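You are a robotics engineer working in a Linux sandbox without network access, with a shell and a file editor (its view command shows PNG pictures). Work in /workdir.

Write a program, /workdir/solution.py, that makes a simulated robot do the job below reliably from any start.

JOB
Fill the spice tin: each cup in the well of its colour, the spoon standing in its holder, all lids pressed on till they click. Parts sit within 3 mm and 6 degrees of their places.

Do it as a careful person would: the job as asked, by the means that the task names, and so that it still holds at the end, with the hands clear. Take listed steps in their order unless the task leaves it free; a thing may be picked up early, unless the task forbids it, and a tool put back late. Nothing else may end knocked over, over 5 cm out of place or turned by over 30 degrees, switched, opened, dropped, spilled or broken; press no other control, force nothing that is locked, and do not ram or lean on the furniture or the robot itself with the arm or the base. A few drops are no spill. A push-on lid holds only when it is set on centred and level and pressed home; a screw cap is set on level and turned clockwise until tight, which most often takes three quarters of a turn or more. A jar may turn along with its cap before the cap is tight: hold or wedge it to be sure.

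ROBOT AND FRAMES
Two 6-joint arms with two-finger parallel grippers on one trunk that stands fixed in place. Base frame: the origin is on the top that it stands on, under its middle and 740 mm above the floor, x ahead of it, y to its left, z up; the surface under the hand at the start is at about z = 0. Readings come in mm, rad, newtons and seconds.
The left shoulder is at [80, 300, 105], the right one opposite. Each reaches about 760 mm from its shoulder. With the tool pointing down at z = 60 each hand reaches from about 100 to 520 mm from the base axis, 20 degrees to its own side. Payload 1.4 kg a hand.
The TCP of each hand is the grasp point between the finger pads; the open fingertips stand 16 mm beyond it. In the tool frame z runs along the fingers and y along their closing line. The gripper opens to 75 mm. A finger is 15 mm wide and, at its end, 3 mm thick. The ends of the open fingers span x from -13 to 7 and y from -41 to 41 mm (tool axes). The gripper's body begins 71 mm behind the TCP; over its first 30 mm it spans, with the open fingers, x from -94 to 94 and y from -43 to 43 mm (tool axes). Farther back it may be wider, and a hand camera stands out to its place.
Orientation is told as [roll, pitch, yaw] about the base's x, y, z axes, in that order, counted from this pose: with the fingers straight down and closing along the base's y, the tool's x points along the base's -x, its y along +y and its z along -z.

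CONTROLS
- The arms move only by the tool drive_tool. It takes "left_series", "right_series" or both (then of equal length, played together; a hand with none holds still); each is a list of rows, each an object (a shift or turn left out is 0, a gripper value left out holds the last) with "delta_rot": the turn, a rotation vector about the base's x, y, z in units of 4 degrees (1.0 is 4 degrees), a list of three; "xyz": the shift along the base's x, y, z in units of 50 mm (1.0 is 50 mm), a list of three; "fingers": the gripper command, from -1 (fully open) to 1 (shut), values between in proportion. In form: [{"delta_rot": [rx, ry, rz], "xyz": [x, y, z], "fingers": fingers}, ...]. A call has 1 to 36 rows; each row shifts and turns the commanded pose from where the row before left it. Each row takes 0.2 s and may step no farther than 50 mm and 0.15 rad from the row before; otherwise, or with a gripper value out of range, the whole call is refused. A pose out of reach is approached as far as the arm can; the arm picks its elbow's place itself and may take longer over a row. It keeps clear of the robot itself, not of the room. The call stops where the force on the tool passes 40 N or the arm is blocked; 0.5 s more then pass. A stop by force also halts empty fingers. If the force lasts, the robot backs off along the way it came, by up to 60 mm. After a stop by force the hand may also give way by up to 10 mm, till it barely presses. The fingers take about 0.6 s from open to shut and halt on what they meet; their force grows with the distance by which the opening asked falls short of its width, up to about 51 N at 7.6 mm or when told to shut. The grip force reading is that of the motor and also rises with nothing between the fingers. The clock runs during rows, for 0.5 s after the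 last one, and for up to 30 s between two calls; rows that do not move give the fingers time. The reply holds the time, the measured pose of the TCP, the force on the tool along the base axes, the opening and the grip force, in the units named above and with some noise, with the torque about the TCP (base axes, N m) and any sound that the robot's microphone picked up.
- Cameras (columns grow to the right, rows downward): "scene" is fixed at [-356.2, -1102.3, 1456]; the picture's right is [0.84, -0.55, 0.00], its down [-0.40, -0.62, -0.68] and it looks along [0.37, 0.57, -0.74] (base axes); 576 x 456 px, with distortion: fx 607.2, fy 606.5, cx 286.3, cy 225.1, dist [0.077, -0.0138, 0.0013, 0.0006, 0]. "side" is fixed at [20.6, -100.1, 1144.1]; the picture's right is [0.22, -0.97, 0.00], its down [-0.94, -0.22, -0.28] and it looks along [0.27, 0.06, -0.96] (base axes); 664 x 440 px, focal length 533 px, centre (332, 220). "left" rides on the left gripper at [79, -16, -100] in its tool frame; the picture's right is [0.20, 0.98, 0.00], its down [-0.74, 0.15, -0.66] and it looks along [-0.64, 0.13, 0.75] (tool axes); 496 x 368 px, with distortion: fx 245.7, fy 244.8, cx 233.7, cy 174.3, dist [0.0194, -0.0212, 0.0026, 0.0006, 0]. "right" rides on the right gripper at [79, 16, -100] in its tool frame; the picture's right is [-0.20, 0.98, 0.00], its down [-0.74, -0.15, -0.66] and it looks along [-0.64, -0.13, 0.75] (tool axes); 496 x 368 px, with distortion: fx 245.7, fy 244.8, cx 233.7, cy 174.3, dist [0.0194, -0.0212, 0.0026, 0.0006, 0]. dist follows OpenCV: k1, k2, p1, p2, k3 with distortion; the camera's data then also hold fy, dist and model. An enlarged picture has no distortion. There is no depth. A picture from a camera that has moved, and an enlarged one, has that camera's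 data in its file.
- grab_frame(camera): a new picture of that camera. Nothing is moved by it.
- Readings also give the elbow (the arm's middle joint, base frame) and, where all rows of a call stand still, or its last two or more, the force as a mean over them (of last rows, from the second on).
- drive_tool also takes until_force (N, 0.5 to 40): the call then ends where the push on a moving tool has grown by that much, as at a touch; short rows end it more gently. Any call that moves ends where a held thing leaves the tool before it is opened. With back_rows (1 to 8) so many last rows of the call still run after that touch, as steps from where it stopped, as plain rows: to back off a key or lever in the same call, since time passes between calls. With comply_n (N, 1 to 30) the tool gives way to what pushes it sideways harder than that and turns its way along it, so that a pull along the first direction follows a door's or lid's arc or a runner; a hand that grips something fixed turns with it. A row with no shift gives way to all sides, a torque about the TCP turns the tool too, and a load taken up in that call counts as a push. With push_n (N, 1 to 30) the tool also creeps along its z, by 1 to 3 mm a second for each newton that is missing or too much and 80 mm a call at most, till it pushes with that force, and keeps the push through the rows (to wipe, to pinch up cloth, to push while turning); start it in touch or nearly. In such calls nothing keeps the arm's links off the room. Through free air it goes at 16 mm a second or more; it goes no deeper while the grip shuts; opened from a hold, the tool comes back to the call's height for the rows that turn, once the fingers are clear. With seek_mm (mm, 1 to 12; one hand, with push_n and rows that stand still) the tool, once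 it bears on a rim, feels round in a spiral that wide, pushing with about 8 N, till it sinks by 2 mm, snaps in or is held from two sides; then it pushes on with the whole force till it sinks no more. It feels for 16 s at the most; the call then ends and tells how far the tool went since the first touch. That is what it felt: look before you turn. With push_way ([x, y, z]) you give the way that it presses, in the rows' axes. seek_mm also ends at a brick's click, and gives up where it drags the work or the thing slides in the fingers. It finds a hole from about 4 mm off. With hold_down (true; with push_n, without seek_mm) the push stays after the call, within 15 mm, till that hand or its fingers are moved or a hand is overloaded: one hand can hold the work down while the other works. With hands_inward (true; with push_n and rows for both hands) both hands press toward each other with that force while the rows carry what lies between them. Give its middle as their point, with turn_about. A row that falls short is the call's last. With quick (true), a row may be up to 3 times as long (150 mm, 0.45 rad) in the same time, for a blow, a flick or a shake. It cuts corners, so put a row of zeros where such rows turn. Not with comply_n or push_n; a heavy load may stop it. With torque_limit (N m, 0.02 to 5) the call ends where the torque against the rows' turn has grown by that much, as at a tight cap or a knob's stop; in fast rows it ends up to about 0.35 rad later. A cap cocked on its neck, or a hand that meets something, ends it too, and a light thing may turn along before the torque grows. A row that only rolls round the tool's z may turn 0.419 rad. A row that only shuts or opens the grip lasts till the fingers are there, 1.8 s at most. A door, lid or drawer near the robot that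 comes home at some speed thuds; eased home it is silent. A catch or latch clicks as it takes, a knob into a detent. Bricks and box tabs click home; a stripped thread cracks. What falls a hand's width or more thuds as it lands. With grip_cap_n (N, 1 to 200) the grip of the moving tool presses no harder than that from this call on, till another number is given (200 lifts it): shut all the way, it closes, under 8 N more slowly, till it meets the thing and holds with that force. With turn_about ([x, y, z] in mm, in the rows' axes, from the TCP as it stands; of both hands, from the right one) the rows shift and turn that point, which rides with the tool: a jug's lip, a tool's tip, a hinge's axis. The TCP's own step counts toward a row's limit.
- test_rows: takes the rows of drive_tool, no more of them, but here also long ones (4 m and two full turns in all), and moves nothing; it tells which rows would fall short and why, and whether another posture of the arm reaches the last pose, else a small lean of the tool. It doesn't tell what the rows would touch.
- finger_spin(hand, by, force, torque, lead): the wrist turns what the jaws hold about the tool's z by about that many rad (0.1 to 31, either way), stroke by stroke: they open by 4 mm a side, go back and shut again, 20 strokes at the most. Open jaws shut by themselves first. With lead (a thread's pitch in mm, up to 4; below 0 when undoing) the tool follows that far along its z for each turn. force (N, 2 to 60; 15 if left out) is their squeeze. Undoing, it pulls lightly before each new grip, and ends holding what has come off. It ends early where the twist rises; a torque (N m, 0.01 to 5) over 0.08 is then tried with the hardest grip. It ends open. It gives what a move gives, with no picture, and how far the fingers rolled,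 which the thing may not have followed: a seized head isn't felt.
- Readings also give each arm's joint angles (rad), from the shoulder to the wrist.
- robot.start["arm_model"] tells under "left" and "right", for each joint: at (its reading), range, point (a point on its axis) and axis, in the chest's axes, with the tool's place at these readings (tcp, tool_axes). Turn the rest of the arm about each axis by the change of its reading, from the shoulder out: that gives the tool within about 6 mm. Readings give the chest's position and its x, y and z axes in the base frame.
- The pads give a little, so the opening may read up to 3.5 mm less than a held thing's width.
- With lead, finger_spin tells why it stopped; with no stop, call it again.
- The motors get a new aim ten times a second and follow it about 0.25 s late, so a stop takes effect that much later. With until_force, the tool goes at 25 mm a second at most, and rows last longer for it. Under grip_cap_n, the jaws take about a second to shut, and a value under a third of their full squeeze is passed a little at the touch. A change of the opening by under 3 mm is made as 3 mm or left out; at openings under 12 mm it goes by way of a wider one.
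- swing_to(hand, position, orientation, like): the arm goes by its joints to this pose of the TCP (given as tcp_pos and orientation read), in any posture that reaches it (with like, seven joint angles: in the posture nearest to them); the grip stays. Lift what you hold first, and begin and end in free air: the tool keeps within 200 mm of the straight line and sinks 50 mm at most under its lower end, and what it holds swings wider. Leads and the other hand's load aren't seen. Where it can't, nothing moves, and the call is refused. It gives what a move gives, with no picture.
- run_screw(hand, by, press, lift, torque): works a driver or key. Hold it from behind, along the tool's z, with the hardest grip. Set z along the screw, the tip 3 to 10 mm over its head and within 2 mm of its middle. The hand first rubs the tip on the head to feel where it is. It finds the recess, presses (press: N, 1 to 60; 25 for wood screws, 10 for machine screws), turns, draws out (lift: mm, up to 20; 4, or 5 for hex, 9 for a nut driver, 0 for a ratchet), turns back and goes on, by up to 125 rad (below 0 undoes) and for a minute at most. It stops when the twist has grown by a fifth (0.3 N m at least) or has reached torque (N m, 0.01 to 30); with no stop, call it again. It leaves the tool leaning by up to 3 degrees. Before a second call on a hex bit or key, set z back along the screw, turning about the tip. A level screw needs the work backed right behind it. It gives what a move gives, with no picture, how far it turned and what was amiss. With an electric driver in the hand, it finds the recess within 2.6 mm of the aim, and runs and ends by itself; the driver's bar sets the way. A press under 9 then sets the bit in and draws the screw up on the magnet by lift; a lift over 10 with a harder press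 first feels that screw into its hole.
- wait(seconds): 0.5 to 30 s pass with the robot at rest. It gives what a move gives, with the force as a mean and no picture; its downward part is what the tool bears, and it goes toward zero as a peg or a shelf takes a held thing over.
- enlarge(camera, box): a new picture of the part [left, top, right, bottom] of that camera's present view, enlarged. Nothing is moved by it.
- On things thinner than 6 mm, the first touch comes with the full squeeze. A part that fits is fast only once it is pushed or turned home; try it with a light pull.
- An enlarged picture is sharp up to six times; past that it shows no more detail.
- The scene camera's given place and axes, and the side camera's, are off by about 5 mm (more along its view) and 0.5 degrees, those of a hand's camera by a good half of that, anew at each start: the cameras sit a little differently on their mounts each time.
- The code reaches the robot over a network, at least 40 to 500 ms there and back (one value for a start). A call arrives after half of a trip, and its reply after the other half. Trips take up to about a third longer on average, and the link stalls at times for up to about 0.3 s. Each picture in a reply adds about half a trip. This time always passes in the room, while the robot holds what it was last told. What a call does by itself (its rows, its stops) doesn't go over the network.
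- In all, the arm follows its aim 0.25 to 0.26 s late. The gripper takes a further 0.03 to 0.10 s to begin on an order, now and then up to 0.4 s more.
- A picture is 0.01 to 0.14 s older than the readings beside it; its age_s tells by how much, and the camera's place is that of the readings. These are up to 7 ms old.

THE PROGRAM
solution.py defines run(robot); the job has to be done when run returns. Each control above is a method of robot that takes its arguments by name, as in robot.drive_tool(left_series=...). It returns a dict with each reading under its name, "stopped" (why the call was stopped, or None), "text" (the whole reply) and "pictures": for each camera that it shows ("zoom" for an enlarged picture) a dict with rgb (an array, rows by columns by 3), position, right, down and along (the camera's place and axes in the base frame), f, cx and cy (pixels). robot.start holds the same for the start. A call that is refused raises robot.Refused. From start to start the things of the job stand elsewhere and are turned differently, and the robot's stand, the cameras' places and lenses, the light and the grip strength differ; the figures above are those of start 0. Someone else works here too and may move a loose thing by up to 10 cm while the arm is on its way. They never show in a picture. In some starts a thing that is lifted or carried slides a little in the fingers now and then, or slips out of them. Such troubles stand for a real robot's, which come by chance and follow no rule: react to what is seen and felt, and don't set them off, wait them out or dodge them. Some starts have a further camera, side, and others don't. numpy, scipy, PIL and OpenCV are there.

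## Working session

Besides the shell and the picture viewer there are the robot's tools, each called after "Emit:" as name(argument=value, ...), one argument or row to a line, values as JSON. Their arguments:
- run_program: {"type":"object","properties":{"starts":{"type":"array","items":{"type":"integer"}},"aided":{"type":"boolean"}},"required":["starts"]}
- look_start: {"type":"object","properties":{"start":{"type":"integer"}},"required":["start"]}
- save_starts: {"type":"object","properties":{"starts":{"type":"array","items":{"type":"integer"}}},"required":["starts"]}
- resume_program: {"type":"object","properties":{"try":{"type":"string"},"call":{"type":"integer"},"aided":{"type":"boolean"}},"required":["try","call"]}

Start 0 reads:
time_s: 0.0
left_tcp_pos: [397.2, 293.0, 128.7]
left_orientation: [-0.016, 0.005, 0.002]
left_contact_force: [-0.2, 0.0, 0.1]
left_moment: [0.02, 0.01, -0.01]
left_grip_width: 74.9
left_gripper_force: 0.0
left_joint angles: [0.012, 0.436, 0.0, 1.278, 1.433, 1.555, 0.014]
left_elbow: [192.0, 298.1, 344.1]
right_tcp_pos: [397.9, -294.2, 124.2]
right_orientation: [0.014, 0.012, -0.003]
right_contact_force: [0.1, 0.8, -0.3]
right_moment: [0.02, 0.02, -0.05]
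right_grip_width: 74.9
right_gripper_force: 0.1
right_joint angles: [0.009, 0.443, 0.0, 1.286, 1.424, 1.557, 0.012]
right_elbow: [192.8, -299.0, 344.0]
chest position: [0.2, -0.1, 105.0]
chest axes: [[1.0, 0.0, 0.0], [0.0, 1.0, 0.0], [0.0, 0.0, 1.0]]
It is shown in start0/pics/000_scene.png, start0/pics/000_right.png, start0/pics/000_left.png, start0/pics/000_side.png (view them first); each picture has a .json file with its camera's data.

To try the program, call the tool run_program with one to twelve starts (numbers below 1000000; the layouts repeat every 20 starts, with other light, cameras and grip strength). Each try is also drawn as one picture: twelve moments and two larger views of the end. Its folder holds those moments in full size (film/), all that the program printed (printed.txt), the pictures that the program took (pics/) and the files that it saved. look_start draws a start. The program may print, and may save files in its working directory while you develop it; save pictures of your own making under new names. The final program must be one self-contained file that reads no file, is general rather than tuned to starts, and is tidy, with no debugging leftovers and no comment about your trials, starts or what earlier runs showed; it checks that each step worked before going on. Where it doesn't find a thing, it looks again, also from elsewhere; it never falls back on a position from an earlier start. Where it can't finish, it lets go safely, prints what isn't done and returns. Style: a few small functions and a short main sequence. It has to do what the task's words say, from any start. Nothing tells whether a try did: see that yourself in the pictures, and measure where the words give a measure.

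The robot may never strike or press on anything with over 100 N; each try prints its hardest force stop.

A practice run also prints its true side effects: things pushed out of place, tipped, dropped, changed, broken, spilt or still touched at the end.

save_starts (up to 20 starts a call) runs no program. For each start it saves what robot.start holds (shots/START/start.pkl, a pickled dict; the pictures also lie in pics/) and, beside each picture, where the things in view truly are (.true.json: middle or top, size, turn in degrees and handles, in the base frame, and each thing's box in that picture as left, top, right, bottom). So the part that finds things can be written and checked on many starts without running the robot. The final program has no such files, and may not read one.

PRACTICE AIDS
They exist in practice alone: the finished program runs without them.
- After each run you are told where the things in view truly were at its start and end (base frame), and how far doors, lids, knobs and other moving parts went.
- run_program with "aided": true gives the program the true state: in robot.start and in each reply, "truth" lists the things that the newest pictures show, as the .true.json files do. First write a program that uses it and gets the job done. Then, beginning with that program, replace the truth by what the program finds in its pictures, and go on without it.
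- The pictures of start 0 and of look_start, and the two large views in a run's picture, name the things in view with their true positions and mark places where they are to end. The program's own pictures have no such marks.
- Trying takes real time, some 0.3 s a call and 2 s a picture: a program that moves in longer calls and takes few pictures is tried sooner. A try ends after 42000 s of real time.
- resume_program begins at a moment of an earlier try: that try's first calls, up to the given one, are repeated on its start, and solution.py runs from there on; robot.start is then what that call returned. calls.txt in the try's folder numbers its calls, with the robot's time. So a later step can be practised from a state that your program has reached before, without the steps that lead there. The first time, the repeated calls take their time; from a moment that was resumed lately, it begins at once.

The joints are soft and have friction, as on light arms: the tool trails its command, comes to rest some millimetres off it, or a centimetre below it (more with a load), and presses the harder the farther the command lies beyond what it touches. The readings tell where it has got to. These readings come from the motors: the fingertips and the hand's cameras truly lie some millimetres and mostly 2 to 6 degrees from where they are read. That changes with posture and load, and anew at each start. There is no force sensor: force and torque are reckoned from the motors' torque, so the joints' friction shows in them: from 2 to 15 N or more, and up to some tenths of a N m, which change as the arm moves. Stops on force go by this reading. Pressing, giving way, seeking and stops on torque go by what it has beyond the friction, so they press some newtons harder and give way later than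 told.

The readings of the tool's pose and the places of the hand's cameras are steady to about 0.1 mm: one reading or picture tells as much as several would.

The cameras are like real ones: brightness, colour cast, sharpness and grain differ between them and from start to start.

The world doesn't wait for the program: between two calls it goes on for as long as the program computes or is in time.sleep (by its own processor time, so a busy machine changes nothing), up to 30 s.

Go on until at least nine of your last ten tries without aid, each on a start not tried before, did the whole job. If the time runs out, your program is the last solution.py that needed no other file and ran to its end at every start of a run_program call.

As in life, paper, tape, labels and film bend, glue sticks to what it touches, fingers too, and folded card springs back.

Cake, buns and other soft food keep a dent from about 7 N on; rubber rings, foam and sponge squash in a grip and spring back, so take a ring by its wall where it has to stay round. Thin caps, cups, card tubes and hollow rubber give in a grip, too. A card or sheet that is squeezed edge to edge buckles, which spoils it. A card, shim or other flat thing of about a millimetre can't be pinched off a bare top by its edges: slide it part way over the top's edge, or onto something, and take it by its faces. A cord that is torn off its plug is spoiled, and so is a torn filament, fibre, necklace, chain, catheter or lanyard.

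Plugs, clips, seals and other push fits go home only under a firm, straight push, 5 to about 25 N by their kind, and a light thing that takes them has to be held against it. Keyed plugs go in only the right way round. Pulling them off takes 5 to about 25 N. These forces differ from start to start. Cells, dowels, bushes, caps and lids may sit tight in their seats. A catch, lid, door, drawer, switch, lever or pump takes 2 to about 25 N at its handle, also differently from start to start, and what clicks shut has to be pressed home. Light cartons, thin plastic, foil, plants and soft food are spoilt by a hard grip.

```bash
cd /workdir; ls -laR . | head -60; for f in start0/pics/*.json; do echo $f; cat $f; echo; done; nproc; python3 -c "import cv2, numpy, scipy; print(cv2.__version__, numpy.__version__, scipy.__version__)"
```

```text
.:
total 16
drwxr-xr-x  4 agent agent 4096 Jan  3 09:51 .
drwxr-xr-x 22 root  root  4096 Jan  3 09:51 ..
drwxr-xr-x  2 agent agent 4096 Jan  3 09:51 pics
drwxr-xr-x  3 agent agent 4096 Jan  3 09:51 start0

./pics:
total 8
drwxr-xr-x 2 agent agent 4096 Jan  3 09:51 .
drwxr-xr-x 4 agent agent 4096 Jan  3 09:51 ..

./start0:
total 12
drwxr-xr-x 3 agent agent 4096 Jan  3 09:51 .
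drwxr-xr-x 4 agent agent 4096 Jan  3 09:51 ..
drwxr-xr-x 2 agent agent 4096 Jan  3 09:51 pics

./start0/pics:
total 1308
drwxr-xr-x 2 agent agent   4096 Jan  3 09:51 .
drwxr-xr-x 3 agent agent   4096 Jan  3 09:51 ..
-rw-r--r-- 1 agent agent    272 Jan  1  1970 000_left.json
-rw-r--r-- 1 agent agent 213832 Jan  1  1970 000_left.png
-rw-r--r-- 1 agent agent    274 Jan  1  1970 000_right.json
-rw-r--r-- 1 agent agent 259815 Jan  1  1970 000_right.png
-rw-r--r-- 1 agent agent    275 Jan  1  1970 000_scene.json
-rw-r--r-- 1 agent agent 383998 Jan  1  1970 000_scene.png
-rw-r--r-- 1 agent agent    196 Jan  1  1970 000_side.json
-rw-r--r-- 1 agent agent 446511 Jan  1  1970 000_side.png
start0/pics/000_left.json
{"position": [319.4, 277.2, 229.2], "right": [-0.204, 0.9789, -0.0135], "down": [0.7413, 0.1635, 0.651], "along": [0.6394, 0.1228, -0.7589], "f": 245.7, "cx": 233.7, "cy": 174.3, "fy": 244.8, "dist": [0.0194, -0.0212, 0.0026, 0.0006, 0], "model": "radial", "age_s": 0.022}
start0/pics/000_right.json
{"position": [321.0, -278.8, 225.2], "right": [0.2067, 0.9783, 0.0116], "down": [0.7447, -0.165, 0.6466], "along": [0.6345, -0.1251, -0.7627], "f": 245.7, "cx": 233.7, "cy": 174.3, "fy": 244.8, "dist": [0.0194, -0.0212, 0.0026, 0.0006, 0], "model": "radial", "age_s": 0.052}
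start0/pics/000_scene.json
{"position": [-356.2, -1102.3, 1456.0], "right": [0.8366, -0.5478, 0.0], "down": [-0.4028, -0.6152, -0.6777], "along": [0.3712, 0.567, -0.7354], "f": 607.2, "cx": 286.3, "cy": 225.1, "fy": 606.5, "dist": [0.077, -0.0138, 0.0013, 0.0006, 0], "model": "radial", "age_s": 0.037}
start0/pics/000_side.json
{"position": [20.6, -100.1, 1144.1], "right": [0.2241, -0.9746, 0.0], "down": [-0.9355, -0.2151, -0.2802], "along": [0.2731, 0.0628, -0.9599], "f": 533.4, "cx": 332.0, "cy": 220.0, "age_s": 0.037}
2
4.12.0 2.3.5 1.16.1
```

View /workdir/start0/pics/000_scene.png

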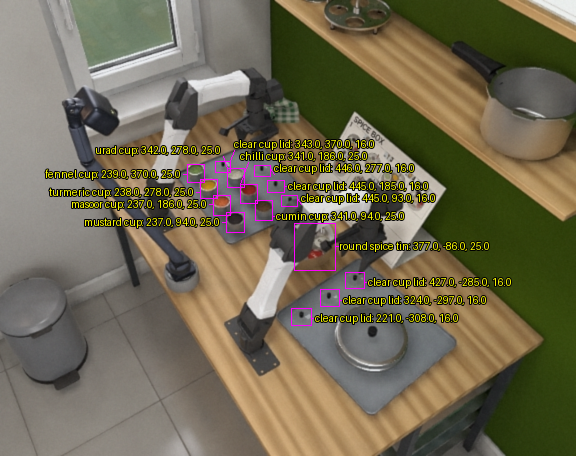

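View /workdir/start0/pics/000_side.png

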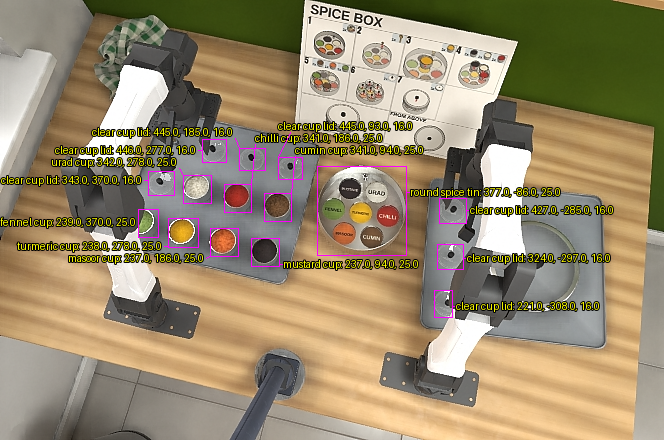

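View /workdir/start0/pics/000_left.png

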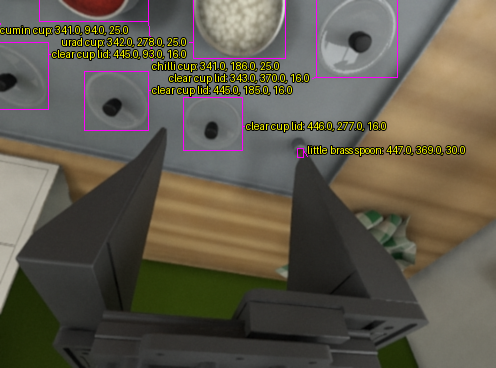

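View /workdir/start0/pics/000_right.png

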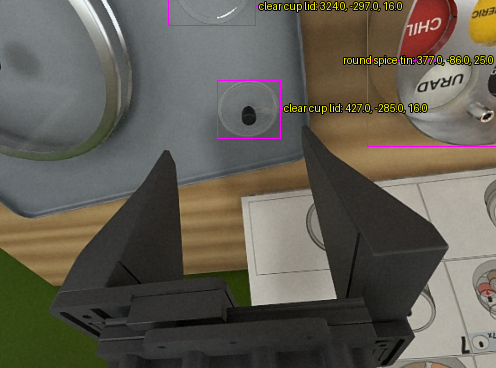

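Emit:
save_starts(
  starts=[0,1,2,3,4,5,6,7,8,9,10,11,12,13,14,15,16,17,18,19],
)

```text
shots/0: start.pkl, pics/000_scene.true.json, pics/000_right.true.json, pics/000_left.true.json, pics/000_side.true.json
shots/1: start.pkl, pics/000_scene.true.json, pics/000_right.true.json, pics/000_left.true.json, pics/000_side.true.json
shots/2: start.pkl, pics/000_scene.true.json, pics/000_right.true.json, pics/000_left.true.json, pics/000_side.true.json
shots/3: start.pkl, pics/000_scene.true.json, pics/000_right.true.json, pics/000_left.true.json, pics/000_side.true.json
shots/4: start.pkl, pics/000_scene.true.json, pics/000_right.true.json, pics/000_left.true.json, pics/000_side.true.json
shots/5: start.pkl, pics/000_scene.true.json, pics/000_right.true.json, pics/000_left.true.json, pics/000_side.true.json
shots/6: start.pkl, pics/000_scene.true.json, pics/000_right.true.json, pics/000_left.true.json, pics/000_side.true.json
shots/7: start.pkl, pics/000_scene.true.json, pics/000_right.true.json, pics/000_left.true.json, pics/000_side.true.json
shots/8: start.pkl, pics/000_scene.true.json, pics/000_right.true.json, pics/000_left.true.json, pics/000_side.true.json
shots/9: start.pkl, pics/000_scene.true.json, pics/000_right.true.json, pics/000_left.true.json, pics/000_side.true.json
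shots/10: start.pkl, pics/000_scene.true.json, pics/000_right.true.json, pics/000_left.true.json, pics/000_side.true.json
shots/11: start.pkl, pics/000_scene.true.json, pics/000_right.true.json, pics/000_left.true.json, pics/000_side.true.json
shots/12: start.pkl, pics/000_scene.true.json, pics/000_right.true.json, pics/000_left.true.json, pics/000_side.true.json
shots/13: start.pkl, pics/000_scene.true.json, pics/000_right.true.json, pics/000_left.true.json, pics/000_side.true.json
shots/14: start.pkl, pics/000_scene.true.json, pics/000_right.true.json, pics/000_left.true.json, pics/000_side.true.json
shots/15: start.pkl, pics/000_scene.true.json, pics/000_right.true.json, pics/000_left.true.json, pics/000_side.true.json
shots/16: start.pkl, pics/000_scene.true.json, pics/000_right.true.json, pics/000_left.true.json, pics/000_side.true.json
shots/17: start.pkl, pics/000_scene.true.json, pics/000_right.true.json, pics/000_left.true.json, pics/000_side.true.json
shots/18: start.pkl, pics/000_scene.true.json, pics/000_right.true.json, pics/000_left.true.json, pics/000_side.true.json
shots/19: start.pkl, pics/000_scene.true.json, pics/000_right.true.json, pics/000_left.true.json, pics/000_side.true.json
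```

```bash
cd /workdir; ls shots/0 shots/0/pics; for f in shots/0/pics/*.true.json; do echo $f; cat $f; echo; done; python3 -c "
import pickle
d=pickle.load(open('shots/0/start.pkl','rb'))
for k,v in d.items():
    if k=='pictures':
        for c,p in v.items(): print(c,{a:(b.shape if hasattr(b,'shape') else b) for a,b in p.items()})
    else: print(k,':',v)
"
```

```text
shots/0:
pics
start.pkl

shots/0/pics:
000_left.json
000_left.png
000_left.true.json
000_right.json
000_right.png
000_right.true.json
000_scene.json
000_scene.png
000_scene.true.json
000_side.json
000_side.png
000_side.true.json
shots/0/pics/000_left.true.json
{"time_s": 0.0, "things": [{"name": "round spice tin", "centre": [377.0, -86.0, 25.0], "size": [192.0, 192.0, 50.0], "yaw": -84.0, "tilt": 0, "foot_top_z": [0.0, 50.0]}, {"name": "little brass spoon", "centre": [447.0, 369.0, 30.0], "size": [15.0, 6.0, 53.0], "yaw": -90.0, "tilt": 0, "foot_top_z": [4.0, 57.0], "box": [297, 148, 303, 157]}, {"name": "mustard cup", "centre": [237.0, 94.0, 25.0], "size": [56.0, 56.0, 42.0], "yaw": -90.0, "tilt": 0, "foot_top_z": [4.0, 46.0]}, {"name": "masoor cup", "centre": [237.0, 186.0, 25.0], "size": [56.0, 56.0, 42.0], "yaw": -90.0, "tilt": 0, "foot_top_z": [4.0, 46.0]}, {"name": "turmeric cup", "centre": [238.0, 278.0, 25.0], "size": [56.0, 56.0, 42.0], "yaw": -90.0, "tilt": 0, "foot_top_z": [4.0, 46.0]}, {"name": "fennel cup", "centre": [239.0, 370.0, 25.0], "size": [56.0, 56.0, 42.0], "yaw": -90.0, "tilt": 0, "foot_top_z": [4.0, 46.0]}, {"name": "cumin cup", "centre": [341.0, 94.0, 25.0], "size": [56.0, 56.0, 42.0], "yaw": -90.0, "tilt": 0, "foot_top_z": [4.0, 46.0], "box": [-28, -20, -13, -17]}, {"name": "chilli cup", "centre": [341.0, 186.0, 25.0], "size": [56.0, 56.0, 42.0], "yaw": -90.0, "tilt": 0, "foot_top_z":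 [4.0, 46.0], "box": [39, -28, 148, 21]}, {"name": "urad cup", "centre": [342.0, 278.0, 25.0], "size": [56.0, 56.0, 42.0], "yaw": -90.0, "tilt": 0, "foot_top_z": [4.0, 46.0], "box": [193, -28, 285, 58]}, {"name": "clear cup lid", "centre": [343.0, 370.0, 16.0], "size": [58.0, 58.0, 24.0], "yaw": -90.0, "tilt": 0, "foot_top_z": [4.0, 28.0], "box": [316, -8, 397, 77]}, {"name": "clear cup lid", "centre": [445.0, 93.0, 16.0], "size": [58.0, 58.0, 24.0], "yaw": -90.0, "tilt": 0, "foot_top_z": [4.0, 28.0], "box": [-26, 42, 48, 109]}, {"name": "clear cup lid", "centre": [445.0, 185.0, 16.0], "size": [58.0, 58.0, 24.0], "yaw": -90.0, "tilt": 0, "foot_top_z": [4.0, 28.0], "box": [84, 71, 148, 130]}, {"name": "clear cup lid", "centre": [446.0, 277.0, 16.0], "size": [58.0, 58.0, 24.0], "yaw": -90.0, "tilt": 0, "foot_top_z": [4.0, 28.0], "box": [183, 97, 242, 150]}, {"name": "clear cup lid", "centre": [221.0, -308.0, 16.0], "size": [58.0, 58.0, 24.0], "yaw": -84.0, "tilt": 0, "foot_top_z": [4.0, 28.0]}, {"name": "clear cup lid", "centre": [324.0, -297.0, 16.0], "size": [58.0, 58.0, 24.0], "yaw": -84.0, "tilt": 0, "foot_top_z": [4.0, 28.0]}, {"name": "clear cup lid", "centre": [427.0, -285.0, 16.0], "size": [58.0, 58.0, 24.0], "yaw": -84.0, "tilt": 0, "foot_top_z": [4.0, 28.0]}]}
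shots/0/pics/000_right.true.json
{"time_s": 0.0, "things": [{"name": "round spice tin", "centre": [377.0, -86.0, 25.0], "size": [192.0, 192.0, 50.0], "yaw": -84.0, "tilt": 0, "foot_top_z": [0.0, 50.0], "box": [367, -27, 506, 146]}, {"name": "little brass spoon", "centre": [447.0, 369.0, 30.0], "size": [15.0, 6.0, 53.0], "yaw": -90.0, "tilt": 0, "foot_top_z": [4.0, 57.0]}, {"name": "mustard cup", "centre": [237.0, 94.0, 25.0], "size": [56.0, 56.0, 42.0], "yaw": -90.0, "tilt": 0, "foot_top_z": [4.0, 46.0]}, {"name": "masoor cup", "centre": [237.0, 186.0, 25.0], "size": [56.0, 56.0, 42.0], "yaw": -90.0, "tilt": 0, "foot_top_z": [4.0, 46.0]}, {"name": "turmeric cup", "centre": [238.0, 278.0, 25.0], "size": [56.0, 56.0, 42.0], "yaw": -90.0, "tilt": 0, "foot_top_z": [4.0, 46.0]}, {"name": "fennel cup", "centre": [239.0, 370.0, 25.0], "size": [56.0, 56.0, 42.0], "yaw": -90.0, "tilt": 0, "foot_top_z": [4.0, 46.0]}, {"name": "cumin cup", "centre": [341.0, 94.0, 25.0], "size": [56.0, 56.0, 42.0], "yaw": -90.0, "tilt": 0, "foot_top_z": [4.0, 46.0]}, {"name": "chilli cup", "centre": [341.0, 186.0, 25.0], "size": [56.0, 56.0, 42.0], "yaw": -90.0, "tilt": 0, "foot_top_z": [4.0, 46.0]}, {"name": "urad cup", "centre": [342.0, 278.0, 25.0], "size": [56.0, 56.0, 42.0], "yaw": -90.0, "tilt": 0, "foot_top_z": [4.0, 46.0]}, {"name": "clear cup lid", "centre": [343.0, 370.0, 16.0], "size": [58.0, 58.0, 24.0], "yaw": -90.0, "tilt": 0, "foot_top_z": [4.0, 28.0]}, {"name": "clear cup lid", "centre": [445.0, 93.0, 16.0], "size": [58.0, 58.0, 24.0], "yaw": -90.0, "tilt": 0, "foot_top_z": [4.0, 28.0]}, {"name": "clear cup lid", "centre": [445.0, 185.0, 16.0], "size": [58.0, 58.0, 24.0], "yaw": -90.0, "tilt": 0, "foot_top_z": [4.0, 28.0]}, {"name": "clear cup lid", "centre": [446.0, 277.0, 16.0], "size":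 [58.0, 58.0, 24.0], "yaw": -90.0, "tilt": 0, "foot_top_z": [4.0, 28.0]}, {"name": "clear cup lid", "centre": [221.0, -308.0, 16.0], "size": [58.0, 58.0, 24.0], "yaw": -84.0, "tilt": 0, "foot_top_z": [4.0, 28.0]}, {"name": "clear cup lid", "centre": [324.0, -297.0, 16.0], "size": [58.0, 58.0, 24.0], "yaw": -84.0, "tilt": 0, "foot_top_z": [4.0, 28.0], "box": [168, -28, 255, 25]}, {"name": "clear cup lid", "centre": [427.0, -285.0, 16.0], "size": [58.0, 58.0, 24.0], "yaw": -84.0, "tilt": 0, "foot_top_z": [4.0, 28.0], "box": [217, 80, 280, 138]}]}
shots/0/pics/000_scene.true.json
{"time_s": 0.0, "things": [{"name": "round spice tin", "centre": [377.0, -86.0, 25.0], "size": [192.0, 192.0, 50.0], "yaw": -84.0, "tilt": 0, "foot_top_z": [0.0, 50.0], "box": [294, 223, 335, 270]}, {"name": "little brass spoon", "centre": [447.0, 369.0, 30.0], "size": [15.0, 6.0, 53.0], "yaw": -90.0, "tilt": 0, "foot_top_z": [4.0, 57.0]}, {"name": "mustard cup", "centre": [237.0, 94.0, 25.0], "size": [56.0, 56.0, 42.0], "yaw": -90.0, "tilt": 0, "foot_top_z": [4.0, 46.0], "box": [226, 212, 244, 232]}, {"name": "masoor cup", "centre": [237.0, 186.0, 25.0], "size": [56.0, 56.0, 42.0], "yaw": -90.0, "tilt": 0, "foot_top_z": [4.0, 46.0], "box": [213, 195, 230, 215]}, {"name": "turmeric cup", "centre": [238.0, 278.0, 25.0], "size": [56.0, 56.0, 42.0], "yaw": -90.0, "tilt": 0, "foot_top_z": [4.0, 46.0], "box": [200, 179, 217, 198]}, {"name": "fennel cup", "centre": [239.0, 370.0, 25.0], "size": [56.0, 56.0, 42.0], "yaw": -90.0, "tilt": 0, "foot_top_z": [4.0, 46.0], "box": [187, 164, 204, 182]}, {"name": "cumin cup", "centre": [341.0, 94.0, 25.0], "size": [56.0, 56.0, 42.0], "yaw": -90.0, "tilt": 0, "foot_top_z": [4.0, 46.0], "box": [255, 200, 272, 220]}, {"name": "chilli cup", "centre": [341.0, 186.0, 25.0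], "size": [56.0, 56.0, 42.0], "yaw": -90.0, "tilt": 0, "foot_top_z": [4.0, 46.0], "box": [240, 184, 257, 203]}, {"name": "urad cup", "centre": [342.0, 278.0, 25.0], "size": [56.0, 56.0, 42.0], "yaw": -90.0, "tilt": 0, "foot_top_z": [4.0, 46.0], "box": [227, 168, 244, 187]}, {"name": "clear cup lid", "centre": [343.0, 370.0, 16.0], "size": [58.0, 58.0, 24.0], "yaw": -90.0, "tilt": 0, "foot_top_z": [4.0, 28.0], "box": [215, 161, 230, 172]}, {"name": "clear cup lid", "centre": [445.0, 93.0, 16.0], "size": [58.0, 58.0, 24.0], "yaw": -90.0, "tilt": 0, "foot_top_z": [4.0, 28.0], "box": [281, 195, 297, 206]}, {"name": "clear cup lid", "centre": [445.0, 185.0, 16.0], "size": [58.0, 58.0, 24.0], "yaw": -90.0, "tilt": 0, "foot_top_z": [4.0, 28.0], "box": [267, 180, 284, 192]}, {"name": "clear cup lid", "centre": [446.0, 277.0, 16.0], "size": [58.0, 58.0, 24.0], "yaw": -90.0, "tilt": 0, "foot_top_z": [4.0, 28.0], "box": [254, 165, 270, 176]}, {"name": "clear cup lid", "centre": [221.0, -308.0, 16.0], "size": [58.0, 58.0, 24.0], "yaw": -84.0, "tilt": 0, "foot_top_z": [4.0, 28.0], "box": [291, 308, 311, 325]}, {"name": "clear cup lid", "centre": [324.0, -297.0, 16.0], "size": [58.0, 58.0, 24.0], "yaw": -84.0, "tilt": 0, "foot_top_z": [4.0, 28.0], "box": [320, 289, 339, 306]}, {"name": "clear cup lid", "centre": [427.0, -285.0, 16.0], "size": [58.0, 58.0, 24.0], "yaw": -84.0, "tilt": 0, "foot_top_z": [4.0, 28.0], "box": [345, 272, 364, 288]}]}
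shots/0/pics/000_side.true.json
{"time_s": 0.0, "things": [{"name": "round spice tin", "centre": [377.0, -86.0, 25.0], "size": [192.0, 192.0, 50.0], "yaw": -84.0, "tilt": 0, "foot_top_z": [0.0, 50.0], "box": [317, 166, 406, 255]}, {"name": "little brass spoon", "centre": [447.0, 369.0, 30.0], "size": [15.0, 6.0, 53.0], "yaw": -90.0, "tilt": 0, "foot_top_z": [4.0, 57.0]}, {"name": "mustard cup", "centre": [237.0, 94.0, 25.0], "size": [56.0, 56.0, 42.0], "yaw": -90.0, "tilt": 0, "foot_top_z": [4.0, 46.0], "box": [251, 238, 279, 266]}, {"name": "masoor cup", "centre": [237.0, 186.0, 25.0], "size": [56.0, 56.0, 42.0], "yaw": -90.0, "tilt": 0, "foot_top_z": [4.0, 46.0], "box": [210, 228, 238, 256]}, {"name": "turmeric cup", "centre": [238.0, 278.0, 25.0], "size": [56.0, 56.0, 42.0], "yaw": -90.0, "tilt": 0, "foot_top_z": [4.0, 46.0], "box": [168, 218, 198, 247]}, {"name": "fennel cup", "centre": [239.0, 370.0, 25.0], "size": [56.0, 56.0, 42.0], "yaw": -90.0, "tilt": 0, "foot_top_z": [4.0, 46.0], "box": [138, 209, 158, 237]}, {"name": "cumin cup", "centre": [341.0, 94.0, 25.0], "size": [56.0, 56.0, 42.0], "yaw": -90.0, "tilt": 0, "foot_top_z": [4.0, 46.0], "box": [264, 193, 291, 221]}, {"name": "chilli cup", "centre": [341.0, 186.0, 25.0], "size": [56.0, 56.0, 42.0], "yaw": -90.0, "tilt": 0, "foot_top_z": [4.0, 46.0], "box": [224, 184, 251, 212]}, {"name": "urad cup", "centre": [342.0, 278.0, 25.0], "size": [56.0, 56.0, 42.0], "yaw": -90.0, "tilt": 0, "foot_top_z": [4.0, 46.0], "box": [183, 175, 211, 203]}, {"name": "clear cup lid", "centre": [343.0, 370.0, 16.0], "size": [58.0, 58.0, 24.0], "yaw": -90.0, "tilt": 0, "foot_top_z": [4.0, 28.0], "box": [148, 171, 174, 195]}, {"name": "clear cup lid", "centre": [445.0, 93.0, 16.0], "size": [58.0, 58.0, 24.0], "yaw": -90.0, "tilt":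 0, "foot_top_z": [4.0, 28.0], "box": [278, 157, 302, 179]}, {"name": "clear cup lid", "centre": [445.0, 185.0, 16.0], "size": [58.0, 58.0, 24.0], "yaw": -90.0, "tilt": 0, "foot_top_z": [4.0, 28.0], "box": [239, 148, 265, 170]}, {"name": "clear cup lid", "centre": [446.0, 277.0, 16.0], "size": [58.0, 58.0, 24.0], "yaw": -90.0, "tilt": 0, "foot_top_z": [4.0, 28.0], "box": [202, 139, 226, 162]}, {"name": "clear cup lid", "centre": [221.0, -308.0, 16.0], "size": [58.0, 58.0, 24.0], "yaw": -84.0, "tilt": 0, "foot_top_z": [4.0, 28.0], "box": [434, 290, 452, 317]}, {"name": "clear cup lid", "centre": [324.0, -297.0, 16.0], "size": [58.0, 58.0, 24.0], "yaw": -84.0, "tilt": 0, "foot_top_z": [4.0, 28.0], "box": [437, 244, 463, 269]}, {"name": "clear cup lid", "centre": [427.0, -285.0, 16.0], "size": [58.0, 58.0, 24.0], "yaw": -84.0, "tilt": 0, "foot_top_z": [4.0, 28.0], "box": [439, 198, 466, 223]}]}
stopped : None
text : time_s: 0.0
left_tcp_pos: [397.2, 293.0, 128.7]
left_orientation: [-0.016, 0.005, 0.002]
left_contact_force: [-0.2, 0.0, 0.1]
left_moment: [0.02, 0.01, -0.01]
left_grip_width: 74.9
left_gripper_force: 0.0
left_joint angles: [0.012, 0.436, 0.0, 1.278, 1.433, 1.555, 0.014]
left_elbow: [192.0, 298.1, 344.1]
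right_tcp_pos: [397.9, -294.2, 124.2]
right_orientation: [0.014, 0.012, -0.003]
right_contact_force: [0.1, 0.8, -0.3]
right_moment: [0.02, 0.02, -0.05]
right_grip_width: 74.9
right_gripper_force: 0.1
right_joint angles: [0.009, 0.443, 0.0, 1.286, 1.424, 1.557, 0.012]
right_elbow: [192.8, -299.0, 344.0]
chest position: [0.2, -0.1, 105.0]
chest axes: [[1.0, 0.0, 0.0], [0.0, 1.0, 0.0], [0.0, 0.0, 1.0]]
time_s : 0.0
left_tcp_pos : [397.2, 293.0, 128.7]
left_orientation : [-0.016, 0.005, 0.002]
left_contact_force : [-0.2, 0.0, 0.1]
left_moment : [0.02, 0.01, -0.01]
left_grip_width : 74.9
left_gripper_force : 0.0
left_joint angles : [0.012, 0.436, 0.0, 1.278, 1.433, 1.555, 0.014]
left_elbow : [192.0, 298.1, 344.1]
right_tcp_pos : [397.9, -294.2, 124.2]
right_orientation : [0.014, 0.012, -0.003]
right_contact_force : [0.1, 0.8, -0.3]
right_moment : [0.02, 0.02, -0.05]
right_grip_width : 74.9
right_gripper_force : 0.1
right_joint angles : [0.009, 0.443, 0.0, 1.286, 1.424, 1.557, 0.012]
right_elbow : [192.8, -299.0, 344.0]
chest position : [0.2, -0.1, 105.0]
chest axes : [[1.0, 0.0, 0.0], [0.0, 1.0, 0.0], [0.0, 0.0, 1.0]]
scene {'position': (3,), 'right': (3,), 'down': (3,), 'along': (3,), 'f': 607.2, 'cx': 286.3, 'cy': 225.1, 'fy': 606.5, 'dist': (5,), 'model': 'radial', 'age_s': 0.037, 'rgb': (456, 576, 3)}
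right {'position': (3,), 'right': (3,), 'down': (3,), 'along': (3,), 'f': 245.7, 'cx': 233.7, 'cy': 174.3, 'fy': 244.8, 'dist': (5,), 'model': 'radial', 'age_s': 0.052, 'rgb': (368, 496, 3)}
left {'position': (3,), 'right': (3,), 'down': (3,), 'along': (3,), 'f': 245.7, 'cx': 233.7, 'cy': 174.3, 'fy': 244.8, 'dist': (5,), 'model': 'radial', 'age_s': 0.022, 'rgb': (368, 496, 3)}
side {'position': (3,), 'right': (3,), 'down': (3,), 'along': (3,), 'f': 533.4, 'cx': 332.0, 'cy': 220.0, 'age_s': 0.037, 'rgb': (440, 664, 3)}
arm_model : {'left': {'at': [0.01204, 0.43616, 0.0, 1.27793, 1.43274, 1.55544, 0.01326], 'range': [[-2.58309, 3.01942], [-1.53589, 2.05949], [0.0, 0.0], [0.03491, 3.05433], [-1.53589, 1.53589], [0.03491, 3.10669], [-2.05949, 2.05949]], 'point': [[60.0, 300.0, -40.9], [80.0, 299.7, 0.0], [80.0, 299.7, 0.0], [191.5, 298.4, 239.3], [442.6, 295.4, 263.7], [481.7, 294.9, 189.5], [442.0, 294.8, 154.4]], 'axis': [[0.0, 0.0, -1.0], [0.0121, 0.9999, 0.0], [0.0, 0.0, 0.0], [0.0121, 0.9999, 0.0], [0.0121, 0.9999, 0.0], [0.9999, -0.0121, -0.0053], [0.0055, 0.0153, 0.9999]], 'slides': [False, False, False, False, False, False, False], 'tcp': [397.3, 292.8, 23.7], 'tool_axes': [[-1.0, -0.0011, 0.0055], [-0.0012, 0.9999, -0.0153], [-0.0055, -0.0153, -0.9999]]}, 'right': {'at': [0.00873, 0.44314, 0.0, 1.28648, 1.42349, 1.55666, 0.01222], 'range': [[-2.58309, 3.01942], [-1.53589, 2.05949], [0.0, 0.0], [0.03491, 3.05433], [-1.53589, 1.53589], [0.03491, 3.10669], [-2.05949, 2.05949]], 'point': [[60.0, -300.0, -40.9], [80.0, -299.8, 0.0], [80.0, -299.8, 0.0], [193.2, -298.8, 238.5], [444.6, -296.7, 259.0], [483.2, -296.3, 184.6], [443.3, -296.2, 149.8]], 'axis': [[0.0, 0.0, 1.0], [-0.0086, 1.0, 0.0], [0.0, 0.0, 0.0], [-0.0086, 1.0, 0.0], [-0.0086, 1.0, 0.0], [-0.9999, -0.0086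, 0.0115], [-0.0116, 0.014, -0.9998]], 'slides': [False, False, False, False, False, False, False], 'tcp': [397.8, -294.2, 19.3], 'tool_axes': [[-0.9999, 0.0036, 0.0117], [0.0037, 0.9999, 0.0139], [-0.0116, 0.014, -0.9998]]}}
```

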